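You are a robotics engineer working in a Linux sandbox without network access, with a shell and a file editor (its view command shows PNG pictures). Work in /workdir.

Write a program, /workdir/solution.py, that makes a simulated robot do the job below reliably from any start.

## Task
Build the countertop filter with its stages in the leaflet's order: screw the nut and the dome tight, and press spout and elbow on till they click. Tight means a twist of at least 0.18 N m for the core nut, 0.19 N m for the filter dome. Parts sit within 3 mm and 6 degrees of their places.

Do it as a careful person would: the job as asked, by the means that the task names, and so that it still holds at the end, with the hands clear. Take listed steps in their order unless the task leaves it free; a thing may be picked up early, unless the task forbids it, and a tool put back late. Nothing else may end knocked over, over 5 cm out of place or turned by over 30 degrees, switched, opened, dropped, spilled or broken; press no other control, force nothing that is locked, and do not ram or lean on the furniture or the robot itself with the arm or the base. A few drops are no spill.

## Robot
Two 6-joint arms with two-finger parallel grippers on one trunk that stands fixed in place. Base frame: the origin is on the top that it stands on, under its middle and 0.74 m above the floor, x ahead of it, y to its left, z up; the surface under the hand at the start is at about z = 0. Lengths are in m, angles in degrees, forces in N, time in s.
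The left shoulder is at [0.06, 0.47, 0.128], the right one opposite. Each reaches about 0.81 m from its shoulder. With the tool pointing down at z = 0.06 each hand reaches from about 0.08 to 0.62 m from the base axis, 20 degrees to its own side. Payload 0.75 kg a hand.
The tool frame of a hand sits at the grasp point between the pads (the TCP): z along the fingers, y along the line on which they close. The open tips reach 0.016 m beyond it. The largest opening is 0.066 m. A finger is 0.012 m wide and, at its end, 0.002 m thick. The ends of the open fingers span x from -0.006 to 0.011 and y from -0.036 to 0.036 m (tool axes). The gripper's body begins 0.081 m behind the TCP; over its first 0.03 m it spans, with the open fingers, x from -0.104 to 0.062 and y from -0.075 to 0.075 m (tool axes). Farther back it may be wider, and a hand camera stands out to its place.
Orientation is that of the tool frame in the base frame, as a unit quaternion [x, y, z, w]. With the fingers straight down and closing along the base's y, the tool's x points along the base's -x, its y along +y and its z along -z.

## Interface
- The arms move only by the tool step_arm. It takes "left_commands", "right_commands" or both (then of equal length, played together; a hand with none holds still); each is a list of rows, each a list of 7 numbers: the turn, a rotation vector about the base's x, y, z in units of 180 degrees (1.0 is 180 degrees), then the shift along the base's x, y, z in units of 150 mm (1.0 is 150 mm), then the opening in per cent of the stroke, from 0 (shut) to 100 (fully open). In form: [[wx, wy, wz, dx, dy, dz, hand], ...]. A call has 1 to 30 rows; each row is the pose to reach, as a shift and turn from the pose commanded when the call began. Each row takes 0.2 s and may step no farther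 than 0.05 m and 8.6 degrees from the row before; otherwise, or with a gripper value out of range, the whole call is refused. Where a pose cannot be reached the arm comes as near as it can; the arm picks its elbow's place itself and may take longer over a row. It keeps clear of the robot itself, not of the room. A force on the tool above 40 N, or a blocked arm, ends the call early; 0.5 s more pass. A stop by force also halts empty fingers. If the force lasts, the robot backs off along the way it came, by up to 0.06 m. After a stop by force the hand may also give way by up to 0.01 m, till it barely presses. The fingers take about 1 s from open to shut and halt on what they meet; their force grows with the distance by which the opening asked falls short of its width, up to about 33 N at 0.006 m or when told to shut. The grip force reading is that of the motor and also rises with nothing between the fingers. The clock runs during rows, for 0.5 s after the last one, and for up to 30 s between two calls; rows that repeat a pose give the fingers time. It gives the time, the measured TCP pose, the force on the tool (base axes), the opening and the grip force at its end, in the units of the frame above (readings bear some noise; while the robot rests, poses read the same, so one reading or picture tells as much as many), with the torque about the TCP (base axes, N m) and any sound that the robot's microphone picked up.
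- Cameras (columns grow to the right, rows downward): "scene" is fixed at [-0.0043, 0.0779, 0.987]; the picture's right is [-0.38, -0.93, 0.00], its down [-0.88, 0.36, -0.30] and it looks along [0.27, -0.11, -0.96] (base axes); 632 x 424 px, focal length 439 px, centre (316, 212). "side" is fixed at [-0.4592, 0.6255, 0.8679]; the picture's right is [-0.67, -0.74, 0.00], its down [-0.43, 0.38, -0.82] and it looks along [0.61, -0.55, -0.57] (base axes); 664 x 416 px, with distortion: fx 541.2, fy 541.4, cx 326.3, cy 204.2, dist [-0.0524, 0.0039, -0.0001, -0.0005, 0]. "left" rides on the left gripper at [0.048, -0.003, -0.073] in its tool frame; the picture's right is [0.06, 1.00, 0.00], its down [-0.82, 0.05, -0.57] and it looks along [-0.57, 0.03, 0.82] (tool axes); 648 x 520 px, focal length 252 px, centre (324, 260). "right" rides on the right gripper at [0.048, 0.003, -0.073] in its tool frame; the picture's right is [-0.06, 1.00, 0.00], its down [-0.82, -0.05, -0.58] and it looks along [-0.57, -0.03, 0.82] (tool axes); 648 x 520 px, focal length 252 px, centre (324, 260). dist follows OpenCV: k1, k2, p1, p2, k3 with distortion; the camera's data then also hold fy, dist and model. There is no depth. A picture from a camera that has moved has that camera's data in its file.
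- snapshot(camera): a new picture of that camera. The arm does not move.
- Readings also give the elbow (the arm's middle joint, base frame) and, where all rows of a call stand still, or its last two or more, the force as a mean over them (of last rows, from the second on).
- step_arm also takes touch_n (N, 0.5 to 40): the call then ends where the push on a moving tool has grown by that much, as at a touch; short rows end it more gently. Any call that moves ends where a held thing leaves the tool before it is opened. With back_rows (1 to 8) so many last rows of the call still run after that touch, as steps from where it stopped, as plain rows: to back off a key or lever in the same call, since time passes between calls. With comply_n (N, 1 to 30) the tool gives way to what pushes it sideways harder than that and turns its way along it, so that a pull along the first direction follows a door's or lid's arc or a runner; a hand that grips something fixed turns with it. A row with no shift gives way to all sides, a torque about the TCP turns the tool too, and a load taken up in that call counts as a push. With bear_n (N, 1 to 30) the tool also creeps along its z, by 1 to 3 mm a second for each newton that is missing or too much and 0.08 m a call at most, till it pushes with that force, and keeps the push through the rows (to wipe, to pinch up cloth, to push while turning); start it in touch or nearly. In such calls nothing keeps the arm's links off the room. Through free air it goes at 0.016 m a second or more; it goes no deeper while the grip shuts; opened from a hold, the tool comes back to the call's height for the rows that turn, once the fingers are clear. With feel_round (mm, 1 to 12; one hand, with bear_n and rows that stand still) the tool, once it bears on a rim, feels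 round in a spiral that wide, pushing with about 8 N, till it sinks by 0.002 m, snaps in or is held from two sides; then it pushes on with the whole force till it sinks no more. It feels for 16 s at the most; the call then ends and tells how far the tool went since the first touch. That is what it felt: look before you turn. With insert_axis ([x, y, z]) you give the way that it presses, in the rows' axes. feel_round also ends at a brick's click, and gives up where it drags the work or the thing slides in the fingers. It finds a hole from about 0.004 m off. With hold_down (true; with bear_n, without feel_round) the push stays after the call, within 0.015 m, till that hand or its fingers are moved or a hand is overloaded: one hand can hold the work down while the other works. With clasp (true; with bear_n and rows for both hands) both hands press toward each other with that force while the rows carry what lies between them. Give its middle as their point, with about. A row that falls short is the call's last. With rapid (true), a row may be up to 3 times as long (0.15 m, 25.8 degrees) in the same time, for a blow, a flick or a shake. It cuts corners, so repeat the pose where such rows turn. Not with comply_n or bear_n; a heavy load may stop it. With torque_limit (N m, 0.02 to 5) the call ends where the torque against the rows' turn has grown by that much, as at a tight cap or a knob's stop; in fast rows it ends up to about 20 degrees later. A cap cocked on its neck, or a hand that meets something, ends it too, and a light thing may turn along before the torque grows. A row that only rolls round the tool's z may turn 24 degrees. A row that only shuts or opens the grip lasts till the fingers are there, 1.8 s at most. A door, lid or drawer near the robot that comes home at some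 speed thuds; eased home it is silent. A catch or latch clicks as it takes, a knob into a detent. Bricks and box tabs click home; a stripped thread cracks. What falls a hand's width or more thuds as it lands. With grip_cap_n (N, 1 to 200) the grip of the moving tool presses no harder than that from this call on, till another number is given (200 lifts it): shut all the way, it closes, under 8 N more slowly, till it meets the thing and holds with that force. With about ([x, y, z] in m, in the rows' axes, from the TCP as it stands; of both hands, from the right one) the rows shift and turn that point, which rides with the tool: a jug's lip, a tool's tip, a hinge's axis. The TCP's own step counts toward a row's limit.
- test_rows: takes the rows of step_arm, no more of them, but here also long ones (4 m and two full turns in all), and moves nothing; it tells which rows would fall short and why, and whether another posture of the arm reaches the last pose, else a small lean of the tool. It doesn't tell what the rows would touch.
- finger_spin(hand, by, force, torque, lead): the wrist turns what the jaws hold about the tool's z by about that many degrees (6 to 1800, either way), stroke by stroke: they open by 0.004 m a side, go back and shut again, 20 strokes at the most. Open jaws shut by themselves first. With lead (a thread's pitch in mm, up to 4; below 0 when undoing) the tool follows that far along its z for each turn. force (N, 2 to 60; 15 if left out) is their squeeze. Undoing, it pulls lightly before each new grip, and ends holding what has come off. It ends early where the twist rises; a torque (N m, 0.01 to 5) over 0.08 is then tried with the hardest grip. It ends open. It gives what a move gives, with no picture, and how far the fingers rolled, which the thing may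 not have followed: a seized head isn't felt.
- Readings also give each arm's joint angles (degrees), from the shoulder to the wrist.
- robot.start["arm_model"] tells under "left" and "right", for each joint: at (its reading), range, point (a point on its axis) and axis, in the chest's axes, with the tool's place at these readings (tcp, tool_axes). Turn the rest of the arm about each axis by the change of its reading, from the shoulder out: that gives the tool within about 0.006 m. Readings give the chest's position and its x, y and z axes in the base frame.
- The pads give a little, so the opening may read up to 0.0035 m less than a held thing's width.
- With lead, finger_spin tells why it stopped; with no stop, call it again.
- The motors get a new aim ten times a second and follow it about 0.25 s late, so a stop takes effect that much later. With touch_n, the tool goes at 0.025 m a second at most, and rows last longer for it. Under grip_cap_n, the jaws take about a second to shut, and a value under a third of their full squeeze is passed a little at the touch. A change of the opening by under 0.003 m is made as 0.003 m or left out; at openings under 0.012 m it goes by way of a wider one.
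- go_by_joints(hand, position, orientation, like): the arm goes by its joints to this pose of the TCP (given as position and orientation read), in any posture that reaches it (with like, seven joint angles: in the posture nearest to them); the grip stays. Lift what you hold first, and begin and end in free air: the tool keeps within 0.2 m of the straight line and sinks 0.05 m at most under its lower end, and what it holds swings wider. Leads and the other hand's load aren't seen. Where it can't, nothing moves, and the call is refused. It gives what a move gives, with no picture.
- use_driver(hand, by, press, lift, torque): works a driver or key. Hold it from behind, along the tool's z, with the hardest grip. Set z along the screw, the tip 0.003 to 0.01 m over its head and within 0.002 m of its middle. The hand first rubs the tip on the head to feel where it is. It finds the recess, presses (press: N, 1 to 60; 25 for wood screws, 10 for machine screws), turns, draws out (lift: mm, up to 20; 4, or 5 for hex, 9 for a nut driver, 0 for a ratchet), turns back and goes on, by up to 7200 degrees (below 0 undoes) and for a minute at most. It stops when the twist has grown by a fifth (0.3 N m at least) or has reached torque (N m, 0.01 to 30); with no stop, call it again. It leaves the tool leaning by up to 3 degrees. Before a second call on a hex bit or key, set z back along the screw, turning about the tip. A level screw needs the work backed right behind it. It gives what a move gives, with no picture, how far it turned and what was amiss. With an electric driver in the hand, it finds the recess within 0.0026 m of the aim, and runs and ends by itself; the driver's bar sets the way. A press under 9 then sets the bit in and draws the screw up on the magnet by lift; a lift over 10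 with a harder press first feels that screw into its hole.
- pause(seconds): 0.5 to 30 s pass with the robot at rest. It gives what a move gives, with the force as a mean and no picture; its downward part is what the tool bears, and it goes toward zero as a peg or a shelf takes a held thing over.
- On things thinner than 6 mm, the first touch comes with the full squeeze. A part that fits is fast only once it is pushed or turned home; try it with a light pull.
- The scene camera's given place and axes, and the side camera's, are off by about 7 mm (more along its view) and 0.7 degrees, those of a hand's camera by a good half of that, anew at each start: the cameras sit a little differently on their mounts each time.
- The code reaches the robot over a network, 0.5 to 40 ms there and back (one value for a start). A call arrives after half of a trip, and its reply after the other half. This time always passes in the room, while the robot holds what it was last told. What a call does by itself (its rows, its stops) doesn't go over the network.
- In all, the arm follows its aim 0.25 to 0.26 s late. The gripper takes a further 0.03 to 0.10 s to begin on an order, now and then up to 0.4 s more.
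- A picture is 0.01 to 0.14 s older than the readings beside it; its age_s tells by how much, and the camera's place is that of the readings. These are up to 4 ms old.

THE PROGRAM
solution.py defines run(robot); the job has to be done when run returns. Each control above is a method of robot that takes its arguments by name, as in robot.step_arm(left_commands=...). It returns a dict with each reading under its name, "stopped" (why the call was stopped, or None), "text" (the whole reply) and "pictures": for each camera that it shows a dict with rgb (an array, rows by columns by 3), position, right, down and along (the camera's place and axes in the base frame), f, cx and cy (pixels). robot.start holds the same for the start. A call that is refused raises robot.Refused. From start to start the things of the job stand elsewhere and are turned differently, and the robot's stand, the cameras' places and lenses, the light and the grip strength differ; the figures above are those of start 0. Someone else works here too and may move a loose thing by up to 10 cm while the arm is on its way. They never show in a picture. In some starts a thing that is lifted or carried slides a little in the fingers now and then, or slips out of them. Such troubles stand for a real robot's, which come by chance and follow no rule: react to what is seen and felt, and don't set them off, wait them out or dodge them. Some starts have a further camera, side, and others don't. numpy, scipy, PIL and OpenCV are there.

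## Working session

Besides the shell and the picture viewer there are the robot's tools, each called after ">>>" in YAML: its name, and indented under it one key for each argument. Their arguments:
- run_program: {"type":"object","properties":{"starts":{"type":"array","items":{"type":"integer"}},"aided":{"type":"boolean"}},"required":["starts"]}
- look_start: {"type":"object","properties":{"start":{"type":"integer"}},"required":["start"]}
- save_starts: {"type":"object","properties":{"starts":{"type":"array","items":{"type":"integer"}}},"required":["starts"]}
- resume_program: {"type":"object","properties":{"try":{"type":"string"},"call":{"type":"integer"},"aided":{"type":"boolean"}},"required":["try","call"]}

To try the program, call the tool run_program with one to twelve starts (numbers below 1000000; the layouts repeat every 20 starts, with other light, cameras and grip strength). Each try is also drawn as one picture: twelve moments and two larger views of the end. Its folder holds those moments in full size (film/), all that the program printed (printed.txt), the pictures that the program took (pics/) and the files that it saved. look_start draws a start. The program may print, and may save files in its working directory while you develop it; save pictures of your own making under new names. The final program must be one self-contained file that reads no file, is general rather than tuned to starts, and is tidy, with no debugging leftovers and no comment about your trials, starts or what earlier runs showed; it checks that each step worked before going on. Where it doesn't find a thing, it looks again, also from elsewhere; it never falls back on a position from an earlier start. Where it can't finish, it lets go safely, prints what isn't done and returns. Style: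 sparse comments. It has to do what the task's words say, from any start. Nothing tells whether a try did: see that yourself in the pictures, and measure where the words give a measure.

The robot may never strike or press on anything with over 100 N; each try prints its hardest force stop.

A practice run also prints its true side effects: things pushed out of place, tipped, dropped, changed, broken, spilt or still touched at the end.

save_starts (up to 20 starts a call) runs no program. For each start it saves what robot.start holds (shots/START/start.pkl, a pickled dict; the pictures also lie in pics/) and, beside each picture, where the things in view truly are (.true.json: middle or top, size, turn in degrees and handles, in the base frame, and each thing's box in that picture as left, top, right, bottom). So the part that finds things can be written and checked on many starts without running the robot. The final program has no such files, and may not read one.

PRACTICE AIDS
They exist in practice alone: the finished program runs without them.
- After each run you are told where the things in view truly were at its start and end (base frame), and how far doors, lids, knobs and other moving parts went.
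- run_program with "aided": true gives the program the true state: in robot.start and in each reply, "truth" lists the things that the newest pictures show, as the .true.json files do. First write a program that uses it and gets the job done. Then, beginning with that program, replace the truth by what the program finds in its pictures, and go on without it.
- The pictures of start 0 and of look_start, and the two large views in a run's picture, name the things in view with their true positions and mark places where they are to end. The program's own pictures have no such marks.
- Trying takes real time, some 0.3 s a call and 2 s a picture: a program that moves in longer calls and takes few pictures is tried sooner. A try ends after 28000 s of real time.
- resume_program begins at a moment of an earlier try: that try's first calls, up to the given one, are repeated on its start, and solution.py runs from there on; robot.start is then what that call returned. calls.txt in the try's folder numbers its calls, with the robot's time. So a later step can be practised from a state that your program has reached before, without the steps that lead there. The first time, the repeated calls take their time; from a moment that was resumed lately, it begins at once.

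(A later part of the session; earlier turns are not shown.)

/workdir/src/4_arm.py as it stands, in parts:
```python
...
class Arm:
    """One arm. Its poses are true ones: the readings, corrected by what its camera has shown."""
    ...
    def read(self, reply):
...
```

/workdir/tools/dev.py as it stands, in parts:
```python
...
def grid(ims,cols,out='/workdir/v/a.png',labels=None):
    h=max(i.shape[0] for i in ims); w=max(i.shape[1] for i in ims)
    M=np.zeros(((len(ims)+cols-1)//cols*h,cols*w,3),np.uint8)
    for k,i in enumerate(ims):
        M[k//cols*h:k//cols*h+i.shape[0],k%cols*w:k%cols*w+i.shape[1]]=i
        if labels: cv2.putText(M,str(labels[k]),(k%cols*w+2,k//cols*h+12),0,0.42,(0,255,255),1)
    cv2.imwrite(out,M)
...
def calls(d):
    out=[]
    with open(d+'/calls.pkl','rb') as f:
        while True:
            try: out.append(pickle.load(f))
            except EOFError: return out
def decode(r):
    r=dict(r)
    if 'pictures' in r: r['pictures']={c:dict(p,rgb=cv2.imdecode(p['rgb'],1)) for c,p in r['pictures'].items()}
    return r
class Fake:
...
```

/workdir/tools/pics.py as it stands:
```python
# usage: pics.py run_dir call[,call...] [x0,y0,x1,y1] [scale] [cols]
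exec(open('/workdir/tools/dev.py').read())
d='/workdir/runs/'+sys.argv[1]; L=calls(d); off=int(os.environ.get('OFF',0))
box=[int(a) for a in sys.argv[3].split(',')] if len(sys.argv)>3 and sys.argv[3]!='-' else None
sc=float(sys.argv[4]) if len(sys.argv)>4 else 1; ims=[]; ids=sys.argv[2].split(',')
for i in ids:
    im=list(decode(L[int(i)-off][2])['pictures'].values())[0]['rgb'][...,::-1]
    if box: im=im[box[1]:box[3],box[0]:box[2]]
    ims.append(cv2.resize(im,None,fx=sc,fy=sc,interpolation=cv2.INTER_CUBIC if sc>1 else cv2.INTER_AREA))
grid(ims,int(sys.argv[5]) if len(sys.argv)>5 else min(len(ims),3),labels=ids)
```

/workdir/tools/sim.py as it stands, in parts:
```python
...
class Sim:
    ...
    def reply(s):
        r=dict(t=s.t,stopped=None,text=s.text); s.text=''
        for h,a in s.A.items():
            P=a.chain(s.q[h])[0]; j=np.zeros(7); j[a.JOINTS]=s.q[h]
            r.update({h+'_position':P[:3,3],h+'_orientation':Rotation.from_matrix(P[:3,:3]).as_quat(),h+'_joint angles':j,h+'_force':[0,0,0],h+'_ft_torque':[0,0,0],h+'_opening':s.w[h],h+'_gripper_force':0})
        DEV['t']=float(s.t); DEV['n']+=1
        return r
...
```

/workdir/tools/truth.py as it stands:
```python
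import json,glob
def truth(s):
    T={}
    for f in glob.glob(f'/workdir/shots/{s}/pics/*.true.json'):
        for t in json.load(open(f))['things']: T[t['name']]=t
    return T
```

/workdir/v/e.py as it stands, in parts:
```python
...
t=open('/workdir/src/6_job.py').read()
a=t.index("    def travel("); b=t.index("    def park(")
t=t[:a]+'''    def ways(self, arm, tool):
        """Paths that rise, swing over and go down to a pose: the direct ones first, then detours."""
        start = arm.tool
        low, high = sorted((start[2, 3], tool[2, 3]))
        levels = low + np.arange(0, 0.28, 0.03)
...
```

```bash
cd /workdir; show(){ awk -v a=$2 -v b=$3 '$1>=a && $1<=b' runs/$1/log.txt | grep -v ' cpu\|dome tray' | sed 's/  */ /g; s/\[ /[/g; s/ \]/]/g' | cut -c1-${4:-160}; }; declare -f show > tools/show.sh; echo S0; show 029_start0 70 80; echo S16; show 029_start16 100 120; echo S9; show 029_start9 36 70
```

```text
S0
 70 100.0 settle 2 [-0.58 -0.34 0.24] [-0.04 0.63 -0.45]
 71 100.9 centred [244.61 -54.08 188.28] tilt [0.73 0.09] j5 -164.5 [-1.5 -3.1 -3.3] [0.11, -0.05, -0.1] w 65.9 push 0.0
 72 102.2 grip [247.78 -56.2 188.81] tilt [0.88 -0.23] j5 -164.6 [2.5 1. 3.7] [-0.29, -0.07, -0.03] w 57.3 push 0.0
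 73 107.8 fwd [247.2 -56.3 187.41] tilt [0.42 -0.41] j5 163.9 [0.7 -1.3 -0.4] [-0.21, 0.15, 0.12] w 57.3 push 0.0
 74 107.8 TRUE filter base [0.237, -0.062, 0.083] yaw 129.00 tilt 1 [0.0, 0.165]
 74 107.8 TRUE filter dome [0.237, -0.061, 0.11] yaw -25.00 tilt 1 [0.028, 0.192]
 76 112.3 back [246.09 -52.99 188.56] tilt [0.63 0.29] j5 -164.3 [0.8 2.2 1.4] [-0.06, -0.03, -0.09] w 65.9 push 0.0
 77 112.3 base q 1.00 n 72 c 0.45 [245.89 -56.18 0.27] tilt [-0.03 -0.05] yaw 128.2 moved [-3.3 -1.45 -0.02]
 77 112.3 seated q 0.42 n 113 c 0.76 [240.63 -55.84 27.16] tilt [1.68 -0.6] yaw 25.6 off [-5.26 0.34 2.89] [-1.07 1.75 -102.58]
 77 112.3 TROUBLE the filter dome is not to be seen on the base
S16
100 152.7 lower 16.03 push 0.4 [0.11 0.81] [0.05 -0.07 -0.05] [1.3 -0.8 3.7] 42.20
101 154.0 lower 7.73 push -0.2 [0.66 0.33] [0.05 -0.08 0.01] [0.6 -1.3 2.8] 42.20
102 155.3 lower 0.21 push 0.1 [0.48 0.74] [0.09 -0.23 0.1] [0.6 -2.5 3.2] 42.20
102 155.3 lower 98.71 push 0.1 [0.48 0.74] [0.09 -0.23 0.1] [0.6 -2.5 3.2] 42.20
103 156.7 lower 75.88 push 0.9 [0.08 1.03] [-0.08 0.44 0.36] [-0.1 -2. 3.3] 42.20
104 158.0 lower 50.61 push -0.1 [0.78 0.9] [-0.1 0.06 -0.] [0.5 -2.1 4.2] 42.20
105 159.3 lower 28.39 push 1.2 [0.97 1.11] [0.55 0.08 0.08] [0.1 -4.1 3.7] 41.90
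106 160.7 lower 3.81 push 0.2 [0.86 1.07] [0.35 -0.13 0.15] [0.9 -4.5 4.9] 41.90
107 162.0 lower 0.18 push 0.1 [0.77 1.] [0.05 0.14 -0.13] [-0.7 -2.1 7.2] 41.90
111 166.0 base q 0.94 n 156 c 0.38 [370.29 -52.52 0.14] tilt [-0.01 0.06] yaw 97.3 moved [-1. -0.52 0.27]
111 166.0 seated q 0.63 n 125 c 0.50 [370.89 -52.8 42.02] tilt [0.15 1.47] yaw -122.4 off [0.6 -0.28 -0.12] [-0.46 1.87 140.32]
111 166.0 ===== alloy stage
111 166.0 travel left [201.85 297.44 197.8] margin 18.0 [21.15 50.77]
113 170.1 spot alloy stage q 0.79 n 125 c 0.63 [239.68 248.25 3.56] tilt [-0.07 0.02] yaw -0.0
113 170.1 spot carbon stage q 0.69 n 128 c 0.69 [399. 183.55 3.48] tilt [0.18 -0.09] yaw 0.0
113 170.1 spot mineral stage q 0.74 n 99 c 0.76 [241.4 118.77 3.79] tilt [-0.02 0.12] yaw 0.0
113 170.1 spot stone stage q 0.67 n 128 c 0.67 [329.97 250.88 4.72] tilt [-0.05 -0.] yaw 0.0
113 170.1 plan alloy stage (np.int64(0), np.int64(7)) 2.24
113 170.1 travel left [238.62 245.33 49.25] margin 4.0 [52.93 13.6]
115 176.0 alloy stage q 0.23 n 122 c 0.12 [239.93 247.88 3.5] tilt [0.08 0.41] yaw -0.0 moved [0.25 -0.37 -0.05]
115 176.0 TROUBLE the alloy stage is not where it was
S9
 37 76.3 settle 3 [-0.34 -0.27 0.55] [-0.22 0.27 0.13]
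 38 76.3 held q 0.83 n 122 c 0.28 [344.74 -109.15 48.56] tilt [-0.26 -0.33] yaw 130.1 moved [-0.01 0.11 -0.] [0.05 0.09 -0.2]
 38 76.3 base q 0.91 n 91 c 0.35 [318.17 -50.2 -0.13] tilt [-0.02 0.01] yaw 130.5 moved [-0.63 -0.31 -0.22]
 38 76.3 misplaced [1.93 48.69 0.42]
 40 78.7 settle 2 [0.54 0.03 0.17] [-0.27 0.21 0.2]
 41 78.7 held q 0.82 n 121 c 0.29 [343.3 -109.75 48.67] tilt [-0.51 -0.3] yaw 130.2 moved [0.06 -0. -0.02] [0.03 -0.16 -0.]
 41 78.7 base q 0.99 n 84 c 0.40 [318.53 -49.78 -0.09] tilt [-0.1 -0.04] yaw 130.6 moved [0.36 0.42 0.04]
 41 78.7 misplaced [0.37 48.77 0.59]
 41 78.7 ===== inlet elbow above
 42 78.7 TRUE filter base [0.3, -0.057, 0.082] yaw 130.00 tilt 0 [0.0, 0.164]
 42 78.7 TRUE inlet elbow [0.332, -0.125, 0.067] yaw 130.00 tilt 0 [0.05, 0.084]
 42 78.7 lower 21.42 push -0.1 [0.71 0.12] [-0.3 0.51 0.37] [-3.4 -4.5 0.] 17.30
 43 80.6 lower 16.95 push 0.7 [1.22 0.4] [0.2 -0.32 -0.03] [-7.2 -7.1 -0.7] 17.30
 44 81.9 lower 14.86 push 2.7 [0.01 -0.58] [-0.05 0.08 -0.26] [-0.9 -1. 5.7] 17.30
 45 83.2 lower 7.62 push 0.7 [0.87 0.42] [0.21 -0.43 -0.27] [-2.7 -2.4 3.1] 17.30
 46 84.6 lower 3.93 push 1.2 [0.95 0.24] [0.03 -0.07 -0.19] [4.9 3.4 9.8] 17.30
 47 85.9 lower 3.94 push 4.8 [1.04 0.24] [-0.05 -0.02 -0.06] [0.6 -2.1 12.2] 17.30
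 48 87.0 lower 3.83 push 10.1 [1.05 0.25] [-0.03 0.1 -0.22] [-5.7 -7. 15.2] 17.30
 48 87.0 light [357.19 -124.73 61.54] tilt [-23.34 6.33] j5 -90.4 [-5.7 -7. 15.2] [0.11, 0.08, 0.06] w 17.3 push 10.1
 49 87.0 held q 0.83 n 121 c 0.20 [341.79 -108.5 32.93] tilt [5.02 -2.85] yaw 128.4 moved [-1.26 1.1 2.07] [2.65 5.26 -2.1]
 49 87.0 base q 0.89 n 80 c 0.31 [318.43 -49.76 -0.14] tilt [-0. -0.02] yaw 130.6 moved [-0.1 0.02 -0.04]
 49 87.0 misplaced [2.24 33.06 5.78]
 50 87.0 TRUE filter base [0.3, -0.057, 0.082] yaw 130.00 tilt 0 [0.0, 0.164]
 50 87.0 TRUE inlet elbow [0.332, -0.125, 0.05] yaw 128.00 tilt 6 [0.031, 0.069]
 50 87.0 lower 5.64 push 10.1 [-0.29 0.6] [-2.77 -5.08 2.06] [-5.7 -7. 15.2] 17.30
 51 88.9 lower 4.08 push 13.3 [1.11 0.01] [-0.02 -0.02 -0.21] [4.7 2.4 10.5] 17.30
 52 90.0 lower 3.28 push 18.2 [1.2 0.61] [0.01 -0.03 -0.06] [-5. -6.1 22.] 17.30
 53 91.1 lower 3.28 push 21.3 [1.2 0.61] [0.01 -0.03 -0.06] [-9. -10.7 26.] 17.30
 54 92.2 lower 3.18 push 26.7 [1.3 0.61] [0.01 -0.03 -0.06] [-7.8 -8.8 29.3] 17.30
 55 93.5 lower -12.55 push 17.8 [2.9 3.61] [1.4 -1.08 -0.24] [-1.9 -4.1 23.8] 12.40
 55 93.5 hard [354.39 -127.26 43.09] tilt [-19.76 1.75] j5 -88.9 [-1.9 -4.1 23.8] [0.14, -0.1, 0.2] w 12.4 push 17.8
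 56 93.5 held q 0.51 n 121 c 0.09 [340.12 -116.62 10.01] tilt [3.38 12.15] yaw 134.9 moved [-0.32 -2.78 -2.32] [-10.74 2.82 3.56]
 56 93.5 held q 0.55 n 129 c 0.15 [338.93 -105.81 20.37] tilt [1.98 8.77] yaw 125.9 moved [-1.51 8.03 8.03] [-7.56 0.53 -5.17]
 56 93.5 base q 0.84 n 56 c 0.22 [318.49 -50. 0.15] tilt [-0.09 0.1] yaw 130.8 moved [0.06 -0.24 0.29]
 56 93.5 misplaced [6.48 20.21 9.03]
 57 93.5 TRUE filter base [0.3, -0.057, 0.082] yaw 131.00 tilt 0 [0.0, 0.164]
 57 93.5 TRUE inlet elbow [0.332, -0.124, 0.048] yaw 130.00 tilt 4 [0.029, 0.066]
 61 99.5 base q 0.89 n 151 c 0.43 [318.76 -49.39 0.37] tilt [-0.06 -0.04] yaw 130.7 moved [0.27 0.61 0.22]
 61 99.5 seated q 0.61 n 121 c 0.57 [336.12 -108.55 26.75] tilt [4.18 8.45] yaw 130.0 off [-7.89 0.89 -3.03] [-8.53 4.12 -0.95]
 62 99.5 TRUE filter base [0.3, -0.057, 0.082] yaw 131.00 tilt 0 [0.0, 0.164]
 62 99.5 TRUE inlet elbow [0.331, -0.123, 0.048] yaw 128.00 tilt 0 [0.031, 0.065]
```

```bash
cd /workdir; . tools/show.sh; echo S8; show 029_start8 20 70 | grep -v 'base q'; echo S5; show 029_start5 40 70| grep -v 'base q'
```

```text
S8
 20 43.0 spot spout q 0.82 n 168 c 0.76 [384.62 -370.31 4.2] tilt [-2.45 -0.05] yaw -92.5
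 20 43.0 ===== spout
 20 43.0 travel right [343.58 -381.74 274.2] margin 3.7 [26.62 114.56]
 22 46.1 spot inlet elbow q 0.74 n 38 c 0.44 [263.05 -378.37 3.64] tilt [-0. 0.03] yaw -92.9
 22 46.1 spot pressure plate q 0.93 n 68 c 0.69 [236.75 -236.07 12.] tilt [0.01 -0.08] yaw 0.0
 22 46.1 plan spout (np.int64(3), np.int64(1)) 0.31
 22 46.1 travel right [382.03 -370.51 171.1] margin 8.8 [111.54 33.78]
 24 48.2 spout q 0.75 n 88 c 0.25 [379.57 -365.75 3.59] tilt [-3.27 -1.45] yaw -93.5 moved [-5.05 4.56 -0.61]
 24 48.2 travel right [375.26 -368.93 170.4] margin 4.0 [26.88 20.15]
 26 49.6 spout q 0.68 n 107 c 0.25 [383.47 -366.16 3.93] tilt [-2.9 -1.57] yaw -93.8 moved [3.9 -0.41 0.34]
 27 50.9 settle 1 [0.13 -0.58 2.21] [-0.17 -0.23 -0.15]
 27 50.9 lower 37.69 push -2.1 [0.13 -0.58] [-0.17 -0.23 -0.15] [1.5 1.1 4.] 30.90
 28 52.3 lower 30.42 push 0.9 [-0.36 0.1] [0.16 -0.36 -0.06] [1.3 1. 3.7] 30.90
 29 53.6 lower 21.13 push -1.6 [0.57 0.85] [0.15 -0.13 0.01] [0.9 1.1 3.3] 30.90
 30 54.9 lower 13.15 push 0.0 [-1.3 0.4] [0.03 0.21 0.2] [1.2 -0.3 2.9] 30.90
 31 56.2 lower 4.73 push -0.5 [0.94 -0.34] [-0.34 -0.01 0.27] [0.8 0.8 2.7] 30.90
 32 57.6 lower 0.55 push 0.7 [0.15 0.54] [0. -0.14 0.03] [0.8 0.7 3.7] 30.90
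 32 57.6 settle 0 [0.15 0.54 -0.55] [0. -0.14 0.03]
 33 58.7 gripped 8.40 24.80
 34 60.4 travel right [315.8 -78.34 176.8] margin 4.0 [47.54 15.28]
 36 66.8 held q 0.73 n 51 c 1.00 [313.97 -75.92 57.56] tilt [0.89 2.24] yaw 2.7 moved [0.64 2.84 1.29] [-2.18 0.41 -1.86]
 36 66.8 misplaced [18.43 57.95 2.41]
 39 70.3 settle 3 [0.12 -0.37 -0.27] [-0.05 -0.29 0.41]
 40 70.3 held q 0.73 n 52 c 1.00 [294.36 -72.27 48.68] tilt [0.36 -1.8] yaw 4.5 moved [-0.57 3.01 -0.39] [1.75 -0. 0.72]
 40 70.3 misplaced [3.76 48.91 1.83]
 41 71.8 settle 1 [0.67 -0.28 1.01] [-0.05 0.12 -0.37]
 42 71.8 held q 0.74 n 38 c 1.00 [295.54 -77.14 47.03] tilt [-0.12 -5.1] yaw 6.4 moved [0.27 -1.56 -0.94] [5.08 -0.05 1.8]
 42 71.8 misplaced [1.18 47.3 5.11]
 44 74.4 settle 2 [0.39 0.27 1.83] [0.16 0.14 -0.27]
 45 74.4 held q 0.77 n 43 c 1.00 [295.32 -75.33 47.04] tilt [0.41 -5.67] yaw 3.7 moved [-0.19 0.78 -0.12] [5.81 0.54 -0.48]
 45 74.4 misplaced [0.12 47.4 5.7]
 49 78.8 settle 4 [0.48 -0.5 0.95] [0.22 0.03 0.29]
 50 78.8 held q 0.69 n 45 c 1.00 [294.49 -73.69 48.7] tilt [-0.37 0.28] yaw 7.8 moved [-0.07 1.65 0.49] [-0.11 -0.34 3.93]
 50 78.8 misplaced [2.52 48.72 0.46]
 50 78.8 ===== spout above
 51 78.8 TRUE filter base [0.226, -0.062, 0.082] yaw 5.00 tilt 0 [0.0, 0.164]
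 51 78.8 TRUE spout [0.29, -0.088, 0.117] yaw 4.00 tilt 5 [0.043, 0.192]
 51 78.8 lower 21.23 push -0.9 [2.98 -2.86] [0.29 0.36 -3.75] [7.2 13.8 3.2] 8.10
 52 80.9 lower 20.29 push 2.5 [1.79 0.54] [-0.67 0.22 -0.27] [5.1 10.7 5.] 8.10
 53 82.2 lower 20.29 push 4.0 [0.99 -0.36] [-0.76 0.16 -0.01] [-5.2 -6.1 6.3] 8.40
 54 83.4 lower 20.00 push 8.9 [-0.6 -2.07] [-0.43 0.17 0.08] [-3.6 -3.2 12.2] 8.40
 54 83.4 light [297.02 -56.58 164.06] tilt [0.05 -9.83] j5 -27.9 [-3.6 -3.2 12.2] [0.08, 0.0, -0.01] w 8.4 push 8.9
 55 83.4 held q 0.66 n 47 c 1.00 [296.7 -73.5 46.88] tilt [-0.43 -0.02] yaw 3.0 moved [0.42 -0.57 -0.34] [-0.43 -0.26 -0.89]
 55 83.4 misplaced [2.88 46.61 0.43]
 56 83.4 TRUE filter base [0.226, -0.062, 0.082] yaw 5.00 tilt 0 [0.0, 0.164]
 56 83.4 TRUE spout [0.29, -0.089, 0.117] yaw -1.00 tilt 5 [0.042, 0.192]
 56 83.4 lower 21.22 push 8.9 [-0.46 -2.62] [-0.03 0.43 1.02] [-3.6 -3.2 12.2] 8.40
 57 85.3 lower 20.92 push 12.6 [0.62 -2.99] [-0.8 0.34 -0.07] [1.4 8.2 15.2] 8.10
 58 86.4 lower 11.21 push 10.0 [0.63 -2.08] [0.59 -0.41 -0.26] [-1.2 2.1 16.5] 8.40
 59 87.7 lower 11.02 push 13.8 [0.62 -1.47] [-0.39 0.07 -0.33] [3.6 10.1 16.1] 8.10
 60 88.8 lower 9.31 push 17.0 [1.52 -0.27] [-0.07 -0.07 -0.08] [-3. -3.1 13.9] 8.40
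 61 90.2 lower -3.99 push 10.4 [0.61 -2.37] [0.42 -0.4 -0.17] [-0.8 0.4 15.7] 8.70
 61 90.2 hard [295.73 -56.83 138.84] tilt [-0.57 -10.24] j5 -28.8 [-0.8 0.4 15.7] [0.07, -0.12, 0.12] w 8.7 push 10.4
 62 90.2 held q 0.74 n 62 c 1.00 [287.78 -74.54 21.05] tilt [3.66 0.31] yaw 0.9 moved [-6.66 0.03 -0.19] [-0.03 3.2 -3.21]
 62 90.2 misplaced [8.08 21.56 3.67]
 63 90.2 TRUE filter base [0.226, -0.062, 0.082] yaw 5.00 tilt 0 [0.0, 0.164]
 63 90.2 TRUE spout [0.29, -0.086, 0.117] yaw -1.00 tilt 7 [0.041, 0.193]
 66 95.6 >> step_arm ['heard: thud']
 67 95.6 seated q 0.54 n 85 c 1.00 [287.58 -75.5 20.84] tilt [5.2 1.39] yaw 1.7 off [-8.12 0.19 -8.51] [-1.5 5.18 -2.44]
 68 95.6 TRUE filter base [0.226, -0.062, 0.082] yaw 5.00 tilt 0 [0.0, 0.164]
 68 95.6 TRUE spout [0.364, 0.048, 0.016] yaw 58.00 tilt 94 [-0.01, 0.042]
 68 95.6 ===== inlet elbow
 68 95.6 travel right [222.66 -433.13 202.38] margin 4.0 [24.25 16.08]
 70 101.2 spot filter dome q 0.85 n 158 c 0.60 [391.13 -260.22 2.36] tilt [0.4 0.51] yaw -0.0
 70 101.2 spot inlet elbow q 0.73 n 90 c 0.21 [259.22 -381.03 4.81] tilt [0.04 -0.01] yaw -101.0
 70 101.2 spot inlet elbow q 0.52 n 120 c 0.20 [251.29 -362.47 3.02] tilt [0.06 -0.12] yaw 135.1
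 70 101.2 spot inlet elbow q 0.76 n 91 c 0.16 [261.14 -379.06 4.25] tilt [0.09 0.06] yaw -98.1
 70 101.2 spot inlet elbow q 0.49 n 120 c 0.21 [250.65 -363.28 4.17] tilt [0.06 -0.05] yaw 136.0
 70 101.2 TROUBLE the inlet elbow is not where it was
S5
 40 72.7 held q 0.79 n 72 c 0.50 [236.16 -137.2 47.52] tilt [0.02 2.39] yaw 87.0 moved [0.21 -1.1 -0.17] [-2.02 -0.04 1.45]
 40 72.7 misplaced [3.22 48.29 2.39]
 46 78.8 settle 5 [-0.37 -2.18 -2.23] [-0.89 0.55 0.28]
 47 78.8 held q 0.78 n 72 c 0.53 [237.01 -131.18 50.9] tilt [0.04 -1.86] yaw 82.9 moved [-0.2 0.55 -0.13] [1.03 0.51 -1.69]
 47 78.8 misplaced [2.66 51.77 1.86]
 53 84.9 settle 5 [1.9 1.12 2.93] [0.64 -0.55 -0.5]
 54 84.9 held q 0.85 n 73 c 0.49 [234.9 -135.98 45.21] tilt [-0.27 1.3] yaw 85.4 moved [0.46 -0.35 0.03] [-0.67 -0.88 0.11]
 54 84.9 misplaced [2.95 45.95 1.33]
 60 90.9 settle 5 [-0.54 0.66 -1.13] [-0.62 0.63 0.42]
 61 90.9 held q 0.87 n 67 c 0.53 [238.08 -135. 49.73] tilt [0.01 0.76] yaw 85.3 moved [-0.24 -0.74 0.1] [-1.41 0.52 0.83]
 61 90.9 misplaced [1.63 50.57 0.76]
 61 90.9 ===== inlet elbow above
 62 90.9 TRUE filter base [0.255, -0.07, 0.082] yaw 84.00 tilt 0 [0.0, 0.164]
 62 90.9 TRUE inlet elbow [0.228, -0.14, 0.07] yaw 85.00 tilt 1 [0.053, 0.087]
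 62 90.9 lower 23.52 push 2.5 [-1.34 0.8] [0.76 -0.02 -0.49] [5.7 5.5 -0.8] 17.60
 63 92.8 lower 16.97 push -1.8 [-0.35 -0.64] [0.54 -0.06 -0.14] [1. 0. 3.8] 17.60
 64 94.1 lower 12.59 push 0.7 [0.46 -0.4] [-0.21 -0.08 -0.53] [1.2 2.1 4.4] 17.60
 65 95.4 lower 7.19 push -0.4 [-0.11 -0.29] [-0.24 -0.18 0.51] [0.2 1.2 4.] 17.60
 66 96.7 lower 3.14 push 1.1 [0.28 0.02] [0.16 0.03 0.03] [-1.1 1.2 3.6] 17.60
 67 97.9 lower 1.81 push 2.6 [-0.17 -0.42] [0.04 0.2 0.1] [0.4 1.5 6.8] 17.60
 68 98.8 lower 1.60 push 4.5 [-0.15 -0.47] [-0.31 0.3 -0.08] [-2.6 -2.1 12.2] 17.60
 69 99.7 lower 1.09 push 10.0 [0.12 -0.26] [-0.31 0.07 0.12] [-1.4 -2. 15.1] 17.60
 69 99.7 light [236.13 -160.04 57.33] tilt [-9.54 30.83] j5 106.5 [-1.4 -2. 15.1] [0.28, -0.09, -0.01] w 17.6 push 10.0
 70 99.7 held q 0.83 n 71 c 0.54 [237.03 -133.67 27.94] tilt [0.12 -0.96] yaw 84.3 moved [0.15 0.16 0.44] [0.64 0.08 -0.38]
 70 99.7 misplaced [0.38 28.64 0.97]
```

```bash
cd /workdir; . tools/show.sh; echo S5; show 029_start5 71 140| grep -v 'base q\|travel\|spot'; ls runs/029_start5/fits | grep held | tr '\n' ' '; python3 - <<'E'
import cv2,numpy as np
exec(open('/workdir/tools/dev.py').read())
F=['029_start8/fits/036_held','029_start8/fits/050_held','029_start9/fits/041_held','029_start9/fits/056_held','029_start16/fits/115_alloy_stage','029_start0/fits/077_seated']
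grid([cv2.resize(cv2.imread('runs/%s.jpg'%f),None,fx=.5,fy=.5,interpolation=cv2.INTER_AREA) for f in F],3,labels=F)
E
```

```text
S5
 71 99.7 TRUE filter base [0.255, -0.07, 0.082] yaw 84.00 tilt 0 [0.0, 0.164]
 71 99.7 TRUE inlet elbow [0.228, -0.139, 0.048] yaw 83.00 tilt 2 [0.03, 0.065]
 71 99.7 lower 2.80 push 10.0 [0.15 0.11] [-0.96 -0.12 0.61] [-1.4 -2. 15.1] 17.60
 72 101.3 >> step_arm ['heard: snap']
 72 101.3 lower 2.11 push 12.4 [0.55 -0.04] [-0.43 0.25 -0.17] [-4.9 -9.2 16.7] 17.20
 73 102.5 lower 2.21 push 18.3 [0.66 -0.54] [-0.43 0.25 -0.17] [-4.7 -9.5 23.8] 17.20
 74 103.6 lower 2.11 push 23.8 [0.66 -0.53] [-0.42 0.25 -0.17] [-6.7 -10.5 26.9] 17.20
 75 104.7 lower 1.90 push 29.3 [0.77 -0.54] [-0.34 0.12 -0.05] [-3.7 -6.8 31.2] 17.20
 76 105.6 lower 1.20 push 32.9 [0.77 -0.86] [-0.28 0.08 -0.23] [-3.9 -7. 34.7] 17.20
 77 106.6 lower 1.19 push 32.9 [0.87 -0.85] [-0.26 0.04 -0.08] [-6.2 -5.8 33.] 17.20
 77 106.6 hard [235.41 -159.52 55.42] tilt [-9.85 30.15] j5 107.1 [-6.2 -5.8 33.] [0.41, -0.14, -0.04] w 17.2 push 32.9
 78 106.6 held q 0.81 n 73 c 0.51 [238.13 -134.5 27.49] tilt [-2.97 1.23] yaw 83.3 moved [2.32 -1.07 1.76] [-1.45 -3.03 -1.77]
 78 106.6 misplaced [1.2 27.94 3.22]
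 79 106.6 TRUE filter base [0.255, -0.07, 0.082] yaw 84.00 tilt 0 [0.0, 0.164]
 79 106.6 TRUE inlet elbow [0.227, -0.139, 0.047] yaw 83.00 tilt 1 [0.03, 0.064]
 83 112.3 seated q 0.78 n 117 c 0.45 [238.29 -135.21 29.06] tilt [-2.23 1.64] yaw 83.2 off [1.42 -0.8 0.34] [-1.6 -2.25 -1.69]
 84 112.3 TRUE filter base [0.255, -0.07, 0.082] yaw 84.00 tilt 0 [0.0, 0.164]
 84 112.3 TRUE inlet elbow [0.227, -0.139, 0.047] yaw 83.00 tilt 0 [0.03, 0.064]
 84 112.3 ===== spout
 86 118.2 plan spout (np.int64(3), np.int64(1)) 0.71
 88 120.1 spout q 0.81 n 100 c 0.25 [408.4 -365.69 2.24] tilt [-1.88 -0.09] yaw -84.7 moved [-0.82 0.51 -1.25]
 89 121.3 settle 1 [0.45 -0.83 -2.03] [-0.19 0.14 -0.08]
 89 121.3 lower 41.93 push 2.3 [0.45 -0.83] [-0.19 0.14 -0.08] [8.8 0.6 1.9] 31.20
 90 122.7 lower 32.79 push -1.3 [1.27 -1.29] [0.08 -0.2 0.11] [2. -0.4 3.9] 31.20
 91 124.0 lower 24.89 push 0.1 [-0.66 -0.43] [0.1 -0.18 -0.08] [-0.2 1.2 3.6] 31.20
 92 125.3 lower 17.10 push 0.3 [-0.37 -0.16] [0.11 -0.17 -0.02] [1.4 1.4 4.1] 31.20
 93 126.6 lower 8.46 push -0.8 [-0.21 0.75] [-0.13 0.28 -0.05] [1.8 0.8 3.3] 31.20
 94 128.0 lower 0.04 push -0.5 [0.88 1.32] [0.02 0.06 0.24] [2.3 0.2 2.8] 31.20
 96 129.8 settle 2 [0.34 -0.3 1.01] [0.27 -0.15 -0.11]
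 97 130.9 gripped 8.00 28.00
100 139.9 held q 0.76 n 66 c 1.00 [294.83 5.85 55.23] tilt [9.12 -0.27] yaw 84.4 moved [1.3 0.84 -0.58] [0.96 8.05 -0.92]
100 139.9 misplaced [21.85 55.51 9.16]
106 146.4 settle 5 [0.68 -0.28 -2.39] [-0.22 0.26 0.07]
107 146.4 held q 0.85 n 65 c 1.00 [288.65 -14.19 52.4] tilt [-0.55 -0.02] yaw 86.1 moved [2.42 -0.47 1.26] [-0.24 -0.44 1.34]
107 146.4 misplaced [1.41 52.47 0.55]
110 149.7 settle 3 [-0.41 -0.14 1.93] [-0.11 -0.23 0.1]
111 149.7 held q 0.67 n 46 c 1.00 [287.68 -11.23 46.98] tilt [2.41 -1.97] yaw 84.6 moved [0.57 3.02 -0.06] [1.92 2.11 0.6]
111 149.7 misplaced [3.37 47.23 3.11]
112 151.2 settle 1 [-0.02 -0.65 0.55] [-0.31 -0.02 -0.16]
113 151.2 held q 0.76 n 46 c 1.00 [289.03 -13.39 48.5] tilt [-0.31 -0.5] yaw 84.8 moved [2.24 -0.1 -0.02] [0.1 -0.42 0.22]
113 151.2 misplaced [2.25 48.76 0.59]
117 155.5 settle 4 [0.19 -0.73 0.58] [-0.42 -0.16 -0.14]
118 155.5 held q 0.69 n 45 c 1.00 [286.12 -13.08 47.37] tilt [0.25 -0.54] yaw 85.1 moved [0.03 0.33 -0.57] [0.15 -0.09 0.36]
118 155.5 misplaced [1.69 47.9 0.6]
118 155.5 ===== spout above
119 155.5 TRUE filter base [0.255, -0.07, 0.082] yaw 84.00 tilt 0 [0.0, 0.164]
119 155.5 TRUE spout [0.285, -0.011, 0.125] yaw 83.00 tilt 9 [0.048, 0.202]
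119 155.5 lower 20.65 push -0.0 [0.25 -0.19] [-0.54 -0.25 -0.48] [1.7 8.2 0.1] 8.00
120 157.4 lower 15.59 push 0.9 [-1.37 0.74] [0.08 0.15 0.23] [0.2 -0.7 2.7] 8.00
121 158.7 lower 13.58 push 2.0 [0.06 -0.71] [-0.12 0.37 -0.12] [3.3 7.9 9.4] 8.00
122 160.0 lower 12.41 push 2.9 [3.61 -2.04] [-0.53 0.36 -0.59] [-0.2 9.1 13.5] 8.00
123 161.3 lower 11.96 push 7.6 [5.1 -2.16] [-0.21 -0.22 -0.44] [-5.1 -9.9 8.9] 8.00
124 162.7 lower 11.32 push 10.5 [6.52 -2.75] [-0.55 -0.45 -0.56] [-1.6 6.5 19.6] 8.40
125 164.4 lower 9.35 push 12.0 [9.35 -3.4] [-0.64 -0.57 -0.78] [-3.1 6.2 20.5] 8.40
125 164.4 light [249.76 -7.82 152.25] tilt [8.81 -2.25] j5 -105.5 [-3.1 6.2 20.5] [-0.3, 0.06, -0.06] w 8.4 push 12.0
126 164.4 held q 0.59 n 37 c 1.00 [274.95 -9.36 36.16] tilt [-1.1 -0.59] yaw 83.7 moved [-1.1 0.22 0.31] [-0.01 -1.74 -1.86]
126 164.4 held q 0.57 n 53 c 1.00 [272.06 -6.23 33.81] tilt [1.85 -1.73] yaw 71.2 moved [-3.99 3.35 -2.03] [0.81 1.47 -14.23]
126 164.4 misplaced [16.76 34.01 2.53]
127 164.4 TRUE filter base [0.255, -0.07, 0.082] yaw 84.00 tilt 0 [0.0, 0.164]
127 164.4 TRUE spout [0.278, -0.012, 0.118] yaw 76.00 tilt 16 [0.039, 0.198]
127 164.4 lower 9.40 push 12.0 [11.22 -10.58] [-1.5 -2.04 13.51] [-3.1 6.2 20.5] 8.40
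128 168.1 lower 9.36 push 15.4 [9.85 -2.4] [-0.92 -0.58 -0.48] [-2.7 5.9 17.3] 8.00
129 170.0 lower -3.88 push 11.3 [14.68 -2.62] [1.22 -1.41 -1.29] [-9. -8.5 13.] 8.00
129 170.0 hard [246.14 -15.8 138.94] tilt [9.84 -2.37] j5 -119.3 [-9. -8.5 13.] [0.12, 0.01, -0.03] w 8.0 push 11.3
130 170.0 held q 0.53 n 55 c 1.00 [263.4 -17.8 20.31] tilt [8.09 1.54] yaw 82.6 moved [-5.39 -4.04 -0.06] [-0.57 6.55 -3.65]
130 170.0 held q 0.48 n 99 c 1.00 [260.9 -20.11 18.27] tilt [8.32 5.13] yaw 89.3 moved [-7.89 -6.34 -2.11] [-3.64 7.03 2.78]
130 170.0 misplaced [26.32 18.32 9.82]
131 170.0 TRUE filter base [0.255, -0.07, 0.082] yaw 84.00 tilt 0 [0.0, 0.164]
131 170.0 TRUE spout [0.272, -0.012, 0.118] yaw 90.00 tilt 21 [0.038, 0.198]
134 175.1 >> step_arm ['heard: thud']
135 175.1 seated q 0.25 n 114 c 1.00 [263.18 -15.87 17.81] tilt [6.66 6.51] yaw 91.2 off [-23.87 -1.42 -11.56] [-6.18 7.03 6.09]
135 175.1 TROUBLE the spout is not to be seen on the base
033_held.jpg 040_held.jpg 047_held.jpg 054_held.jpg 061_held.jpg 070_held.jpg 078_held.jpg 100_held.jpg 107_held.jpg 111_held.jpg 113_held.jpg 118_held.jpg 126_held.jpg 130_held.jpg 
```

View /workdir/v/a.png

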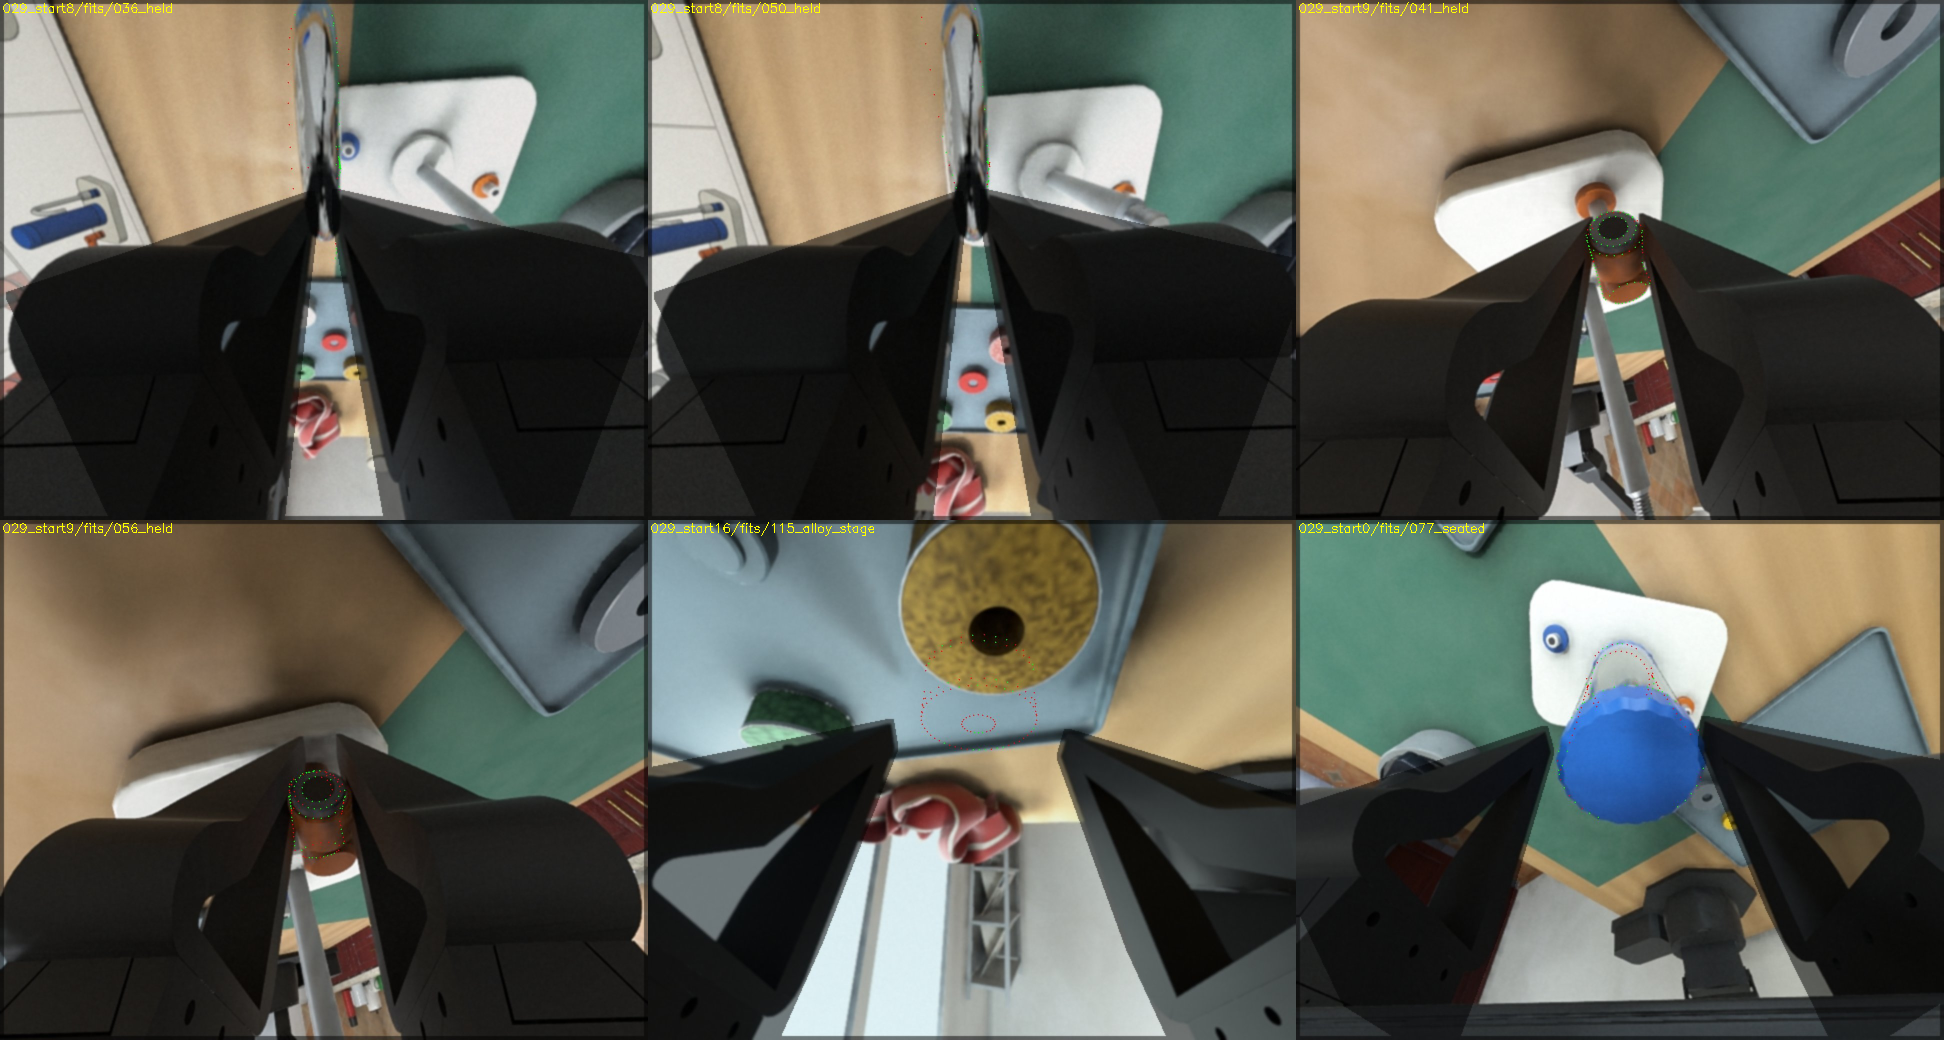

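```bash
cd /workdir; cat > v/t.py <<'E'
exec(open('/workdir/tools/dev.py').read())
for d,lo,hi in (('029_start5',86,128),('029_start8',22,57)):
    L=calls('runs/'+d); a=Arm(Fake(decode(L[0][2])),'right'); print(a.limits.T)
    for i,(name,k,r) in enumerate(L):
        if 'right_position' in r: a.read(r)
        T=r.get('truth') or []; T=T.get('things',T) if isinstance(T,dict) else T
        sp=[t for t in T if t['name']=='spout']
        if lo<=i<=hi and sp and (name=='snapshot' or i in (33,34,35,97,98,99)): t=sp[0]; print(i,name,r.get('t'),1000*a.reading[:3,3],'tool z',np.degrees(a.reading[:2,2]),t['centre'],t['yaw'],t['tilt'],t['foot_top_z'],a.width,a.reply['right_gripper_force'])
E
python3 v/t.py; python3 tools/pics.py 029_start5 88,100,107,118 180,0,480,330 1.4 4
```

```text
[[-175. -104.    2. -175. -105. -175.]
 [ 175.   70.  178.  175.  126.  175.]]
86 snapshot None [ 365.  -381.6  275.8] tool z [ 4.4  -1.19] [0.371, -0.367, 0.075] -85.0 2 [0.002, 0.149] 0.066 0.2
88 snapshot None [ 400.1 -367.3  170.5] tool z [ 1.68 -2.94] [0.371, -0.367, 0.075] -85.0 2 [0.002, 0.149] 0.0312 0.0
97 step_arm 130.9 [ 396.4 -366.8  120.2] tool z [ 1.51 -2.62] [0.371, -0.367, 0.075] -85.0 2 [0.002, 0.149] 0.008 28.0
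98 step_arm 132.6 [ 397.5 -367.5  165.9] tool z [ 1.85 -2.71] [0.372, -0.367, 0.121] -86.0 3 [0.047, 0.195] 0.008 28.2
99 step_arm 139.9 [290.6   9.1 173.8] tool z [ 0.9  -2.41] [0.313, 0.008, 0.13] 84.0 1 [0.057, 0.203] 0.008 27.7
100 snapshot None [290.6   9.1 173.8] tool z [ 0.9  -2.41] [0.313, 0.008, 0.13] 84.0 1 [0.057, 0.203] 0.008 27.7
107 snapshot None [263.7  -9.8 169.3] tool z [10.38 -2.27] [0.291, -0.011, 0.129] 85.0 8 [0.052, 0.205] 0.008 28.0
111 snapshot None [263.7  -9.3 164. ] tool z [ 9.44 -2.44] [0.291, -0.012, 0.123] 83.0 7 [0.047, 0.199] 0.008 27.8
113 snapshot None [258.4  -7.6 164.8] tool z [11.78 -4.07] [0.287, -0.012, 0.125] 83.0 10 [0.048, 0.202] 0.008 28.0
118 snapshot None [256.9  -7.4 164.9] tool z [11.22 -4.07] [0.285, -0.011, 0.125] 83.0 9 [0.048, 0.202] 0.008 27.9
119 snapshot None [256.9  -7.4 164.9] tool z [11.22 -4.07] [0.285, -0.011, 0.125] 83.0 9 [0.048, 0.202] 0.008 27.9
126 snapshot None [247.7  -4.3 153.2] tool z [10.78 -3.91] [0.278, -0.012, 0.118] 76.0 16 [0.039, 0.198] 0.0084 28.2
127 snapshot None [247.7  -4.3 153.2] tool z [10.78 -3.91] [0.278, -0.012, 0.118] 76.0 16 [0.039, 0.198] 0.0084 28.2
[[-175. -104.    2. -175. -105. -175.]
 [ 175.   70.  178.  175.  126.  175.]]
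22 snapshot None [ 338.  -384.   271.2] tool z [3.68 3.32] [0.353, -0.369, 0.075] -92.0 2 [0.002, 0.149] 0.066 0.1
24 snapshot None [ 379.9 -370.9  173.9] tool z [1.98 0.98] [0.353, -0.369, 0.075] -92.0 2 [0.002, 0.149] 0.0309 0.1
26 snapshot None [ 369.2 -368.8  173.6] tool z [3.3  2.52] [0.353, -0.369, 0.075] -92.0 2 [0.002, 0.149] 0.0309 0.0
33 step_arm 58.7 [ 375.  -371.2  122.8] tool z [2.52 2.64] [0.353, -0.37, 0.075] -93.0 2 [0.002, 0.149] 0.0084 24.8
34 step_arm 60.4 [ 372.7 -372.4  167. ] tool z [2.16 2.55] [0.351, -0.371, 0.119] -93.0 3 [0.046, 0.193] 0.0081 25.2
35 step_arm 66.8 [308.8 -78.3 175. ] tool z [-1.56  0.67] [0.311, -0.098, 0.122] 5.0 6 [0.047, 0.197] 0.0081 24.8
36 snapshot None [308.8 -78.3 175. ] tool z [-1.56  0.67] [0.311, -0.098, 0.122] 5.0 6 [0.047, 0.197] 0.0081 24.8
40 snapshot None [288.7 -82.6 166.7] tool z [-1.02  2.95] [0.292, -0.101, 0.113] 6.0 8 [0.036, 0.189] 0.0081 25.1
42 snapshot None [288.6 -82.3 166.1] tool z [-0.62  1.19] [0.292, -0.102, 0.113] 6.0 6 [0.037, 0.188] 0.0081 25.0
45 snapshot None [289.  -71.1 165.8] tool z [-0.78 -4.15] [0.292, -0.095, 0.115] 3.0 1 [0.042, 0.188] 0.0081 25.0
50 snapshot None [287.4 -58.8 165.2] tool z [ -0.35 -10.02] [0.29, -0.088, 0.117] 4.0 5 [0.043, 0.192] 0.0081 25.0
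51 snapshot None [287.4 -58.8 165.2] tool z [ -0.35 -10.02] [0.29, -0.088, 0.117] 4.0 5 [0.043, 0.192] 0.0081 25.0
55 snapshot None [290.7 -59.6 164.2] tool z [-1.24 -9.29] [0.29, -0.089, 0.117] -1.0 5 [0.042, 0.192] 0.0084 25.7
56 snapshot None [290.7 -59.6 164.2] tool z [-1.24 -9.29] [0.29, -0.089, 0.117] -1.0 5 [0.042, 0.192] 0.0084 25.7
```

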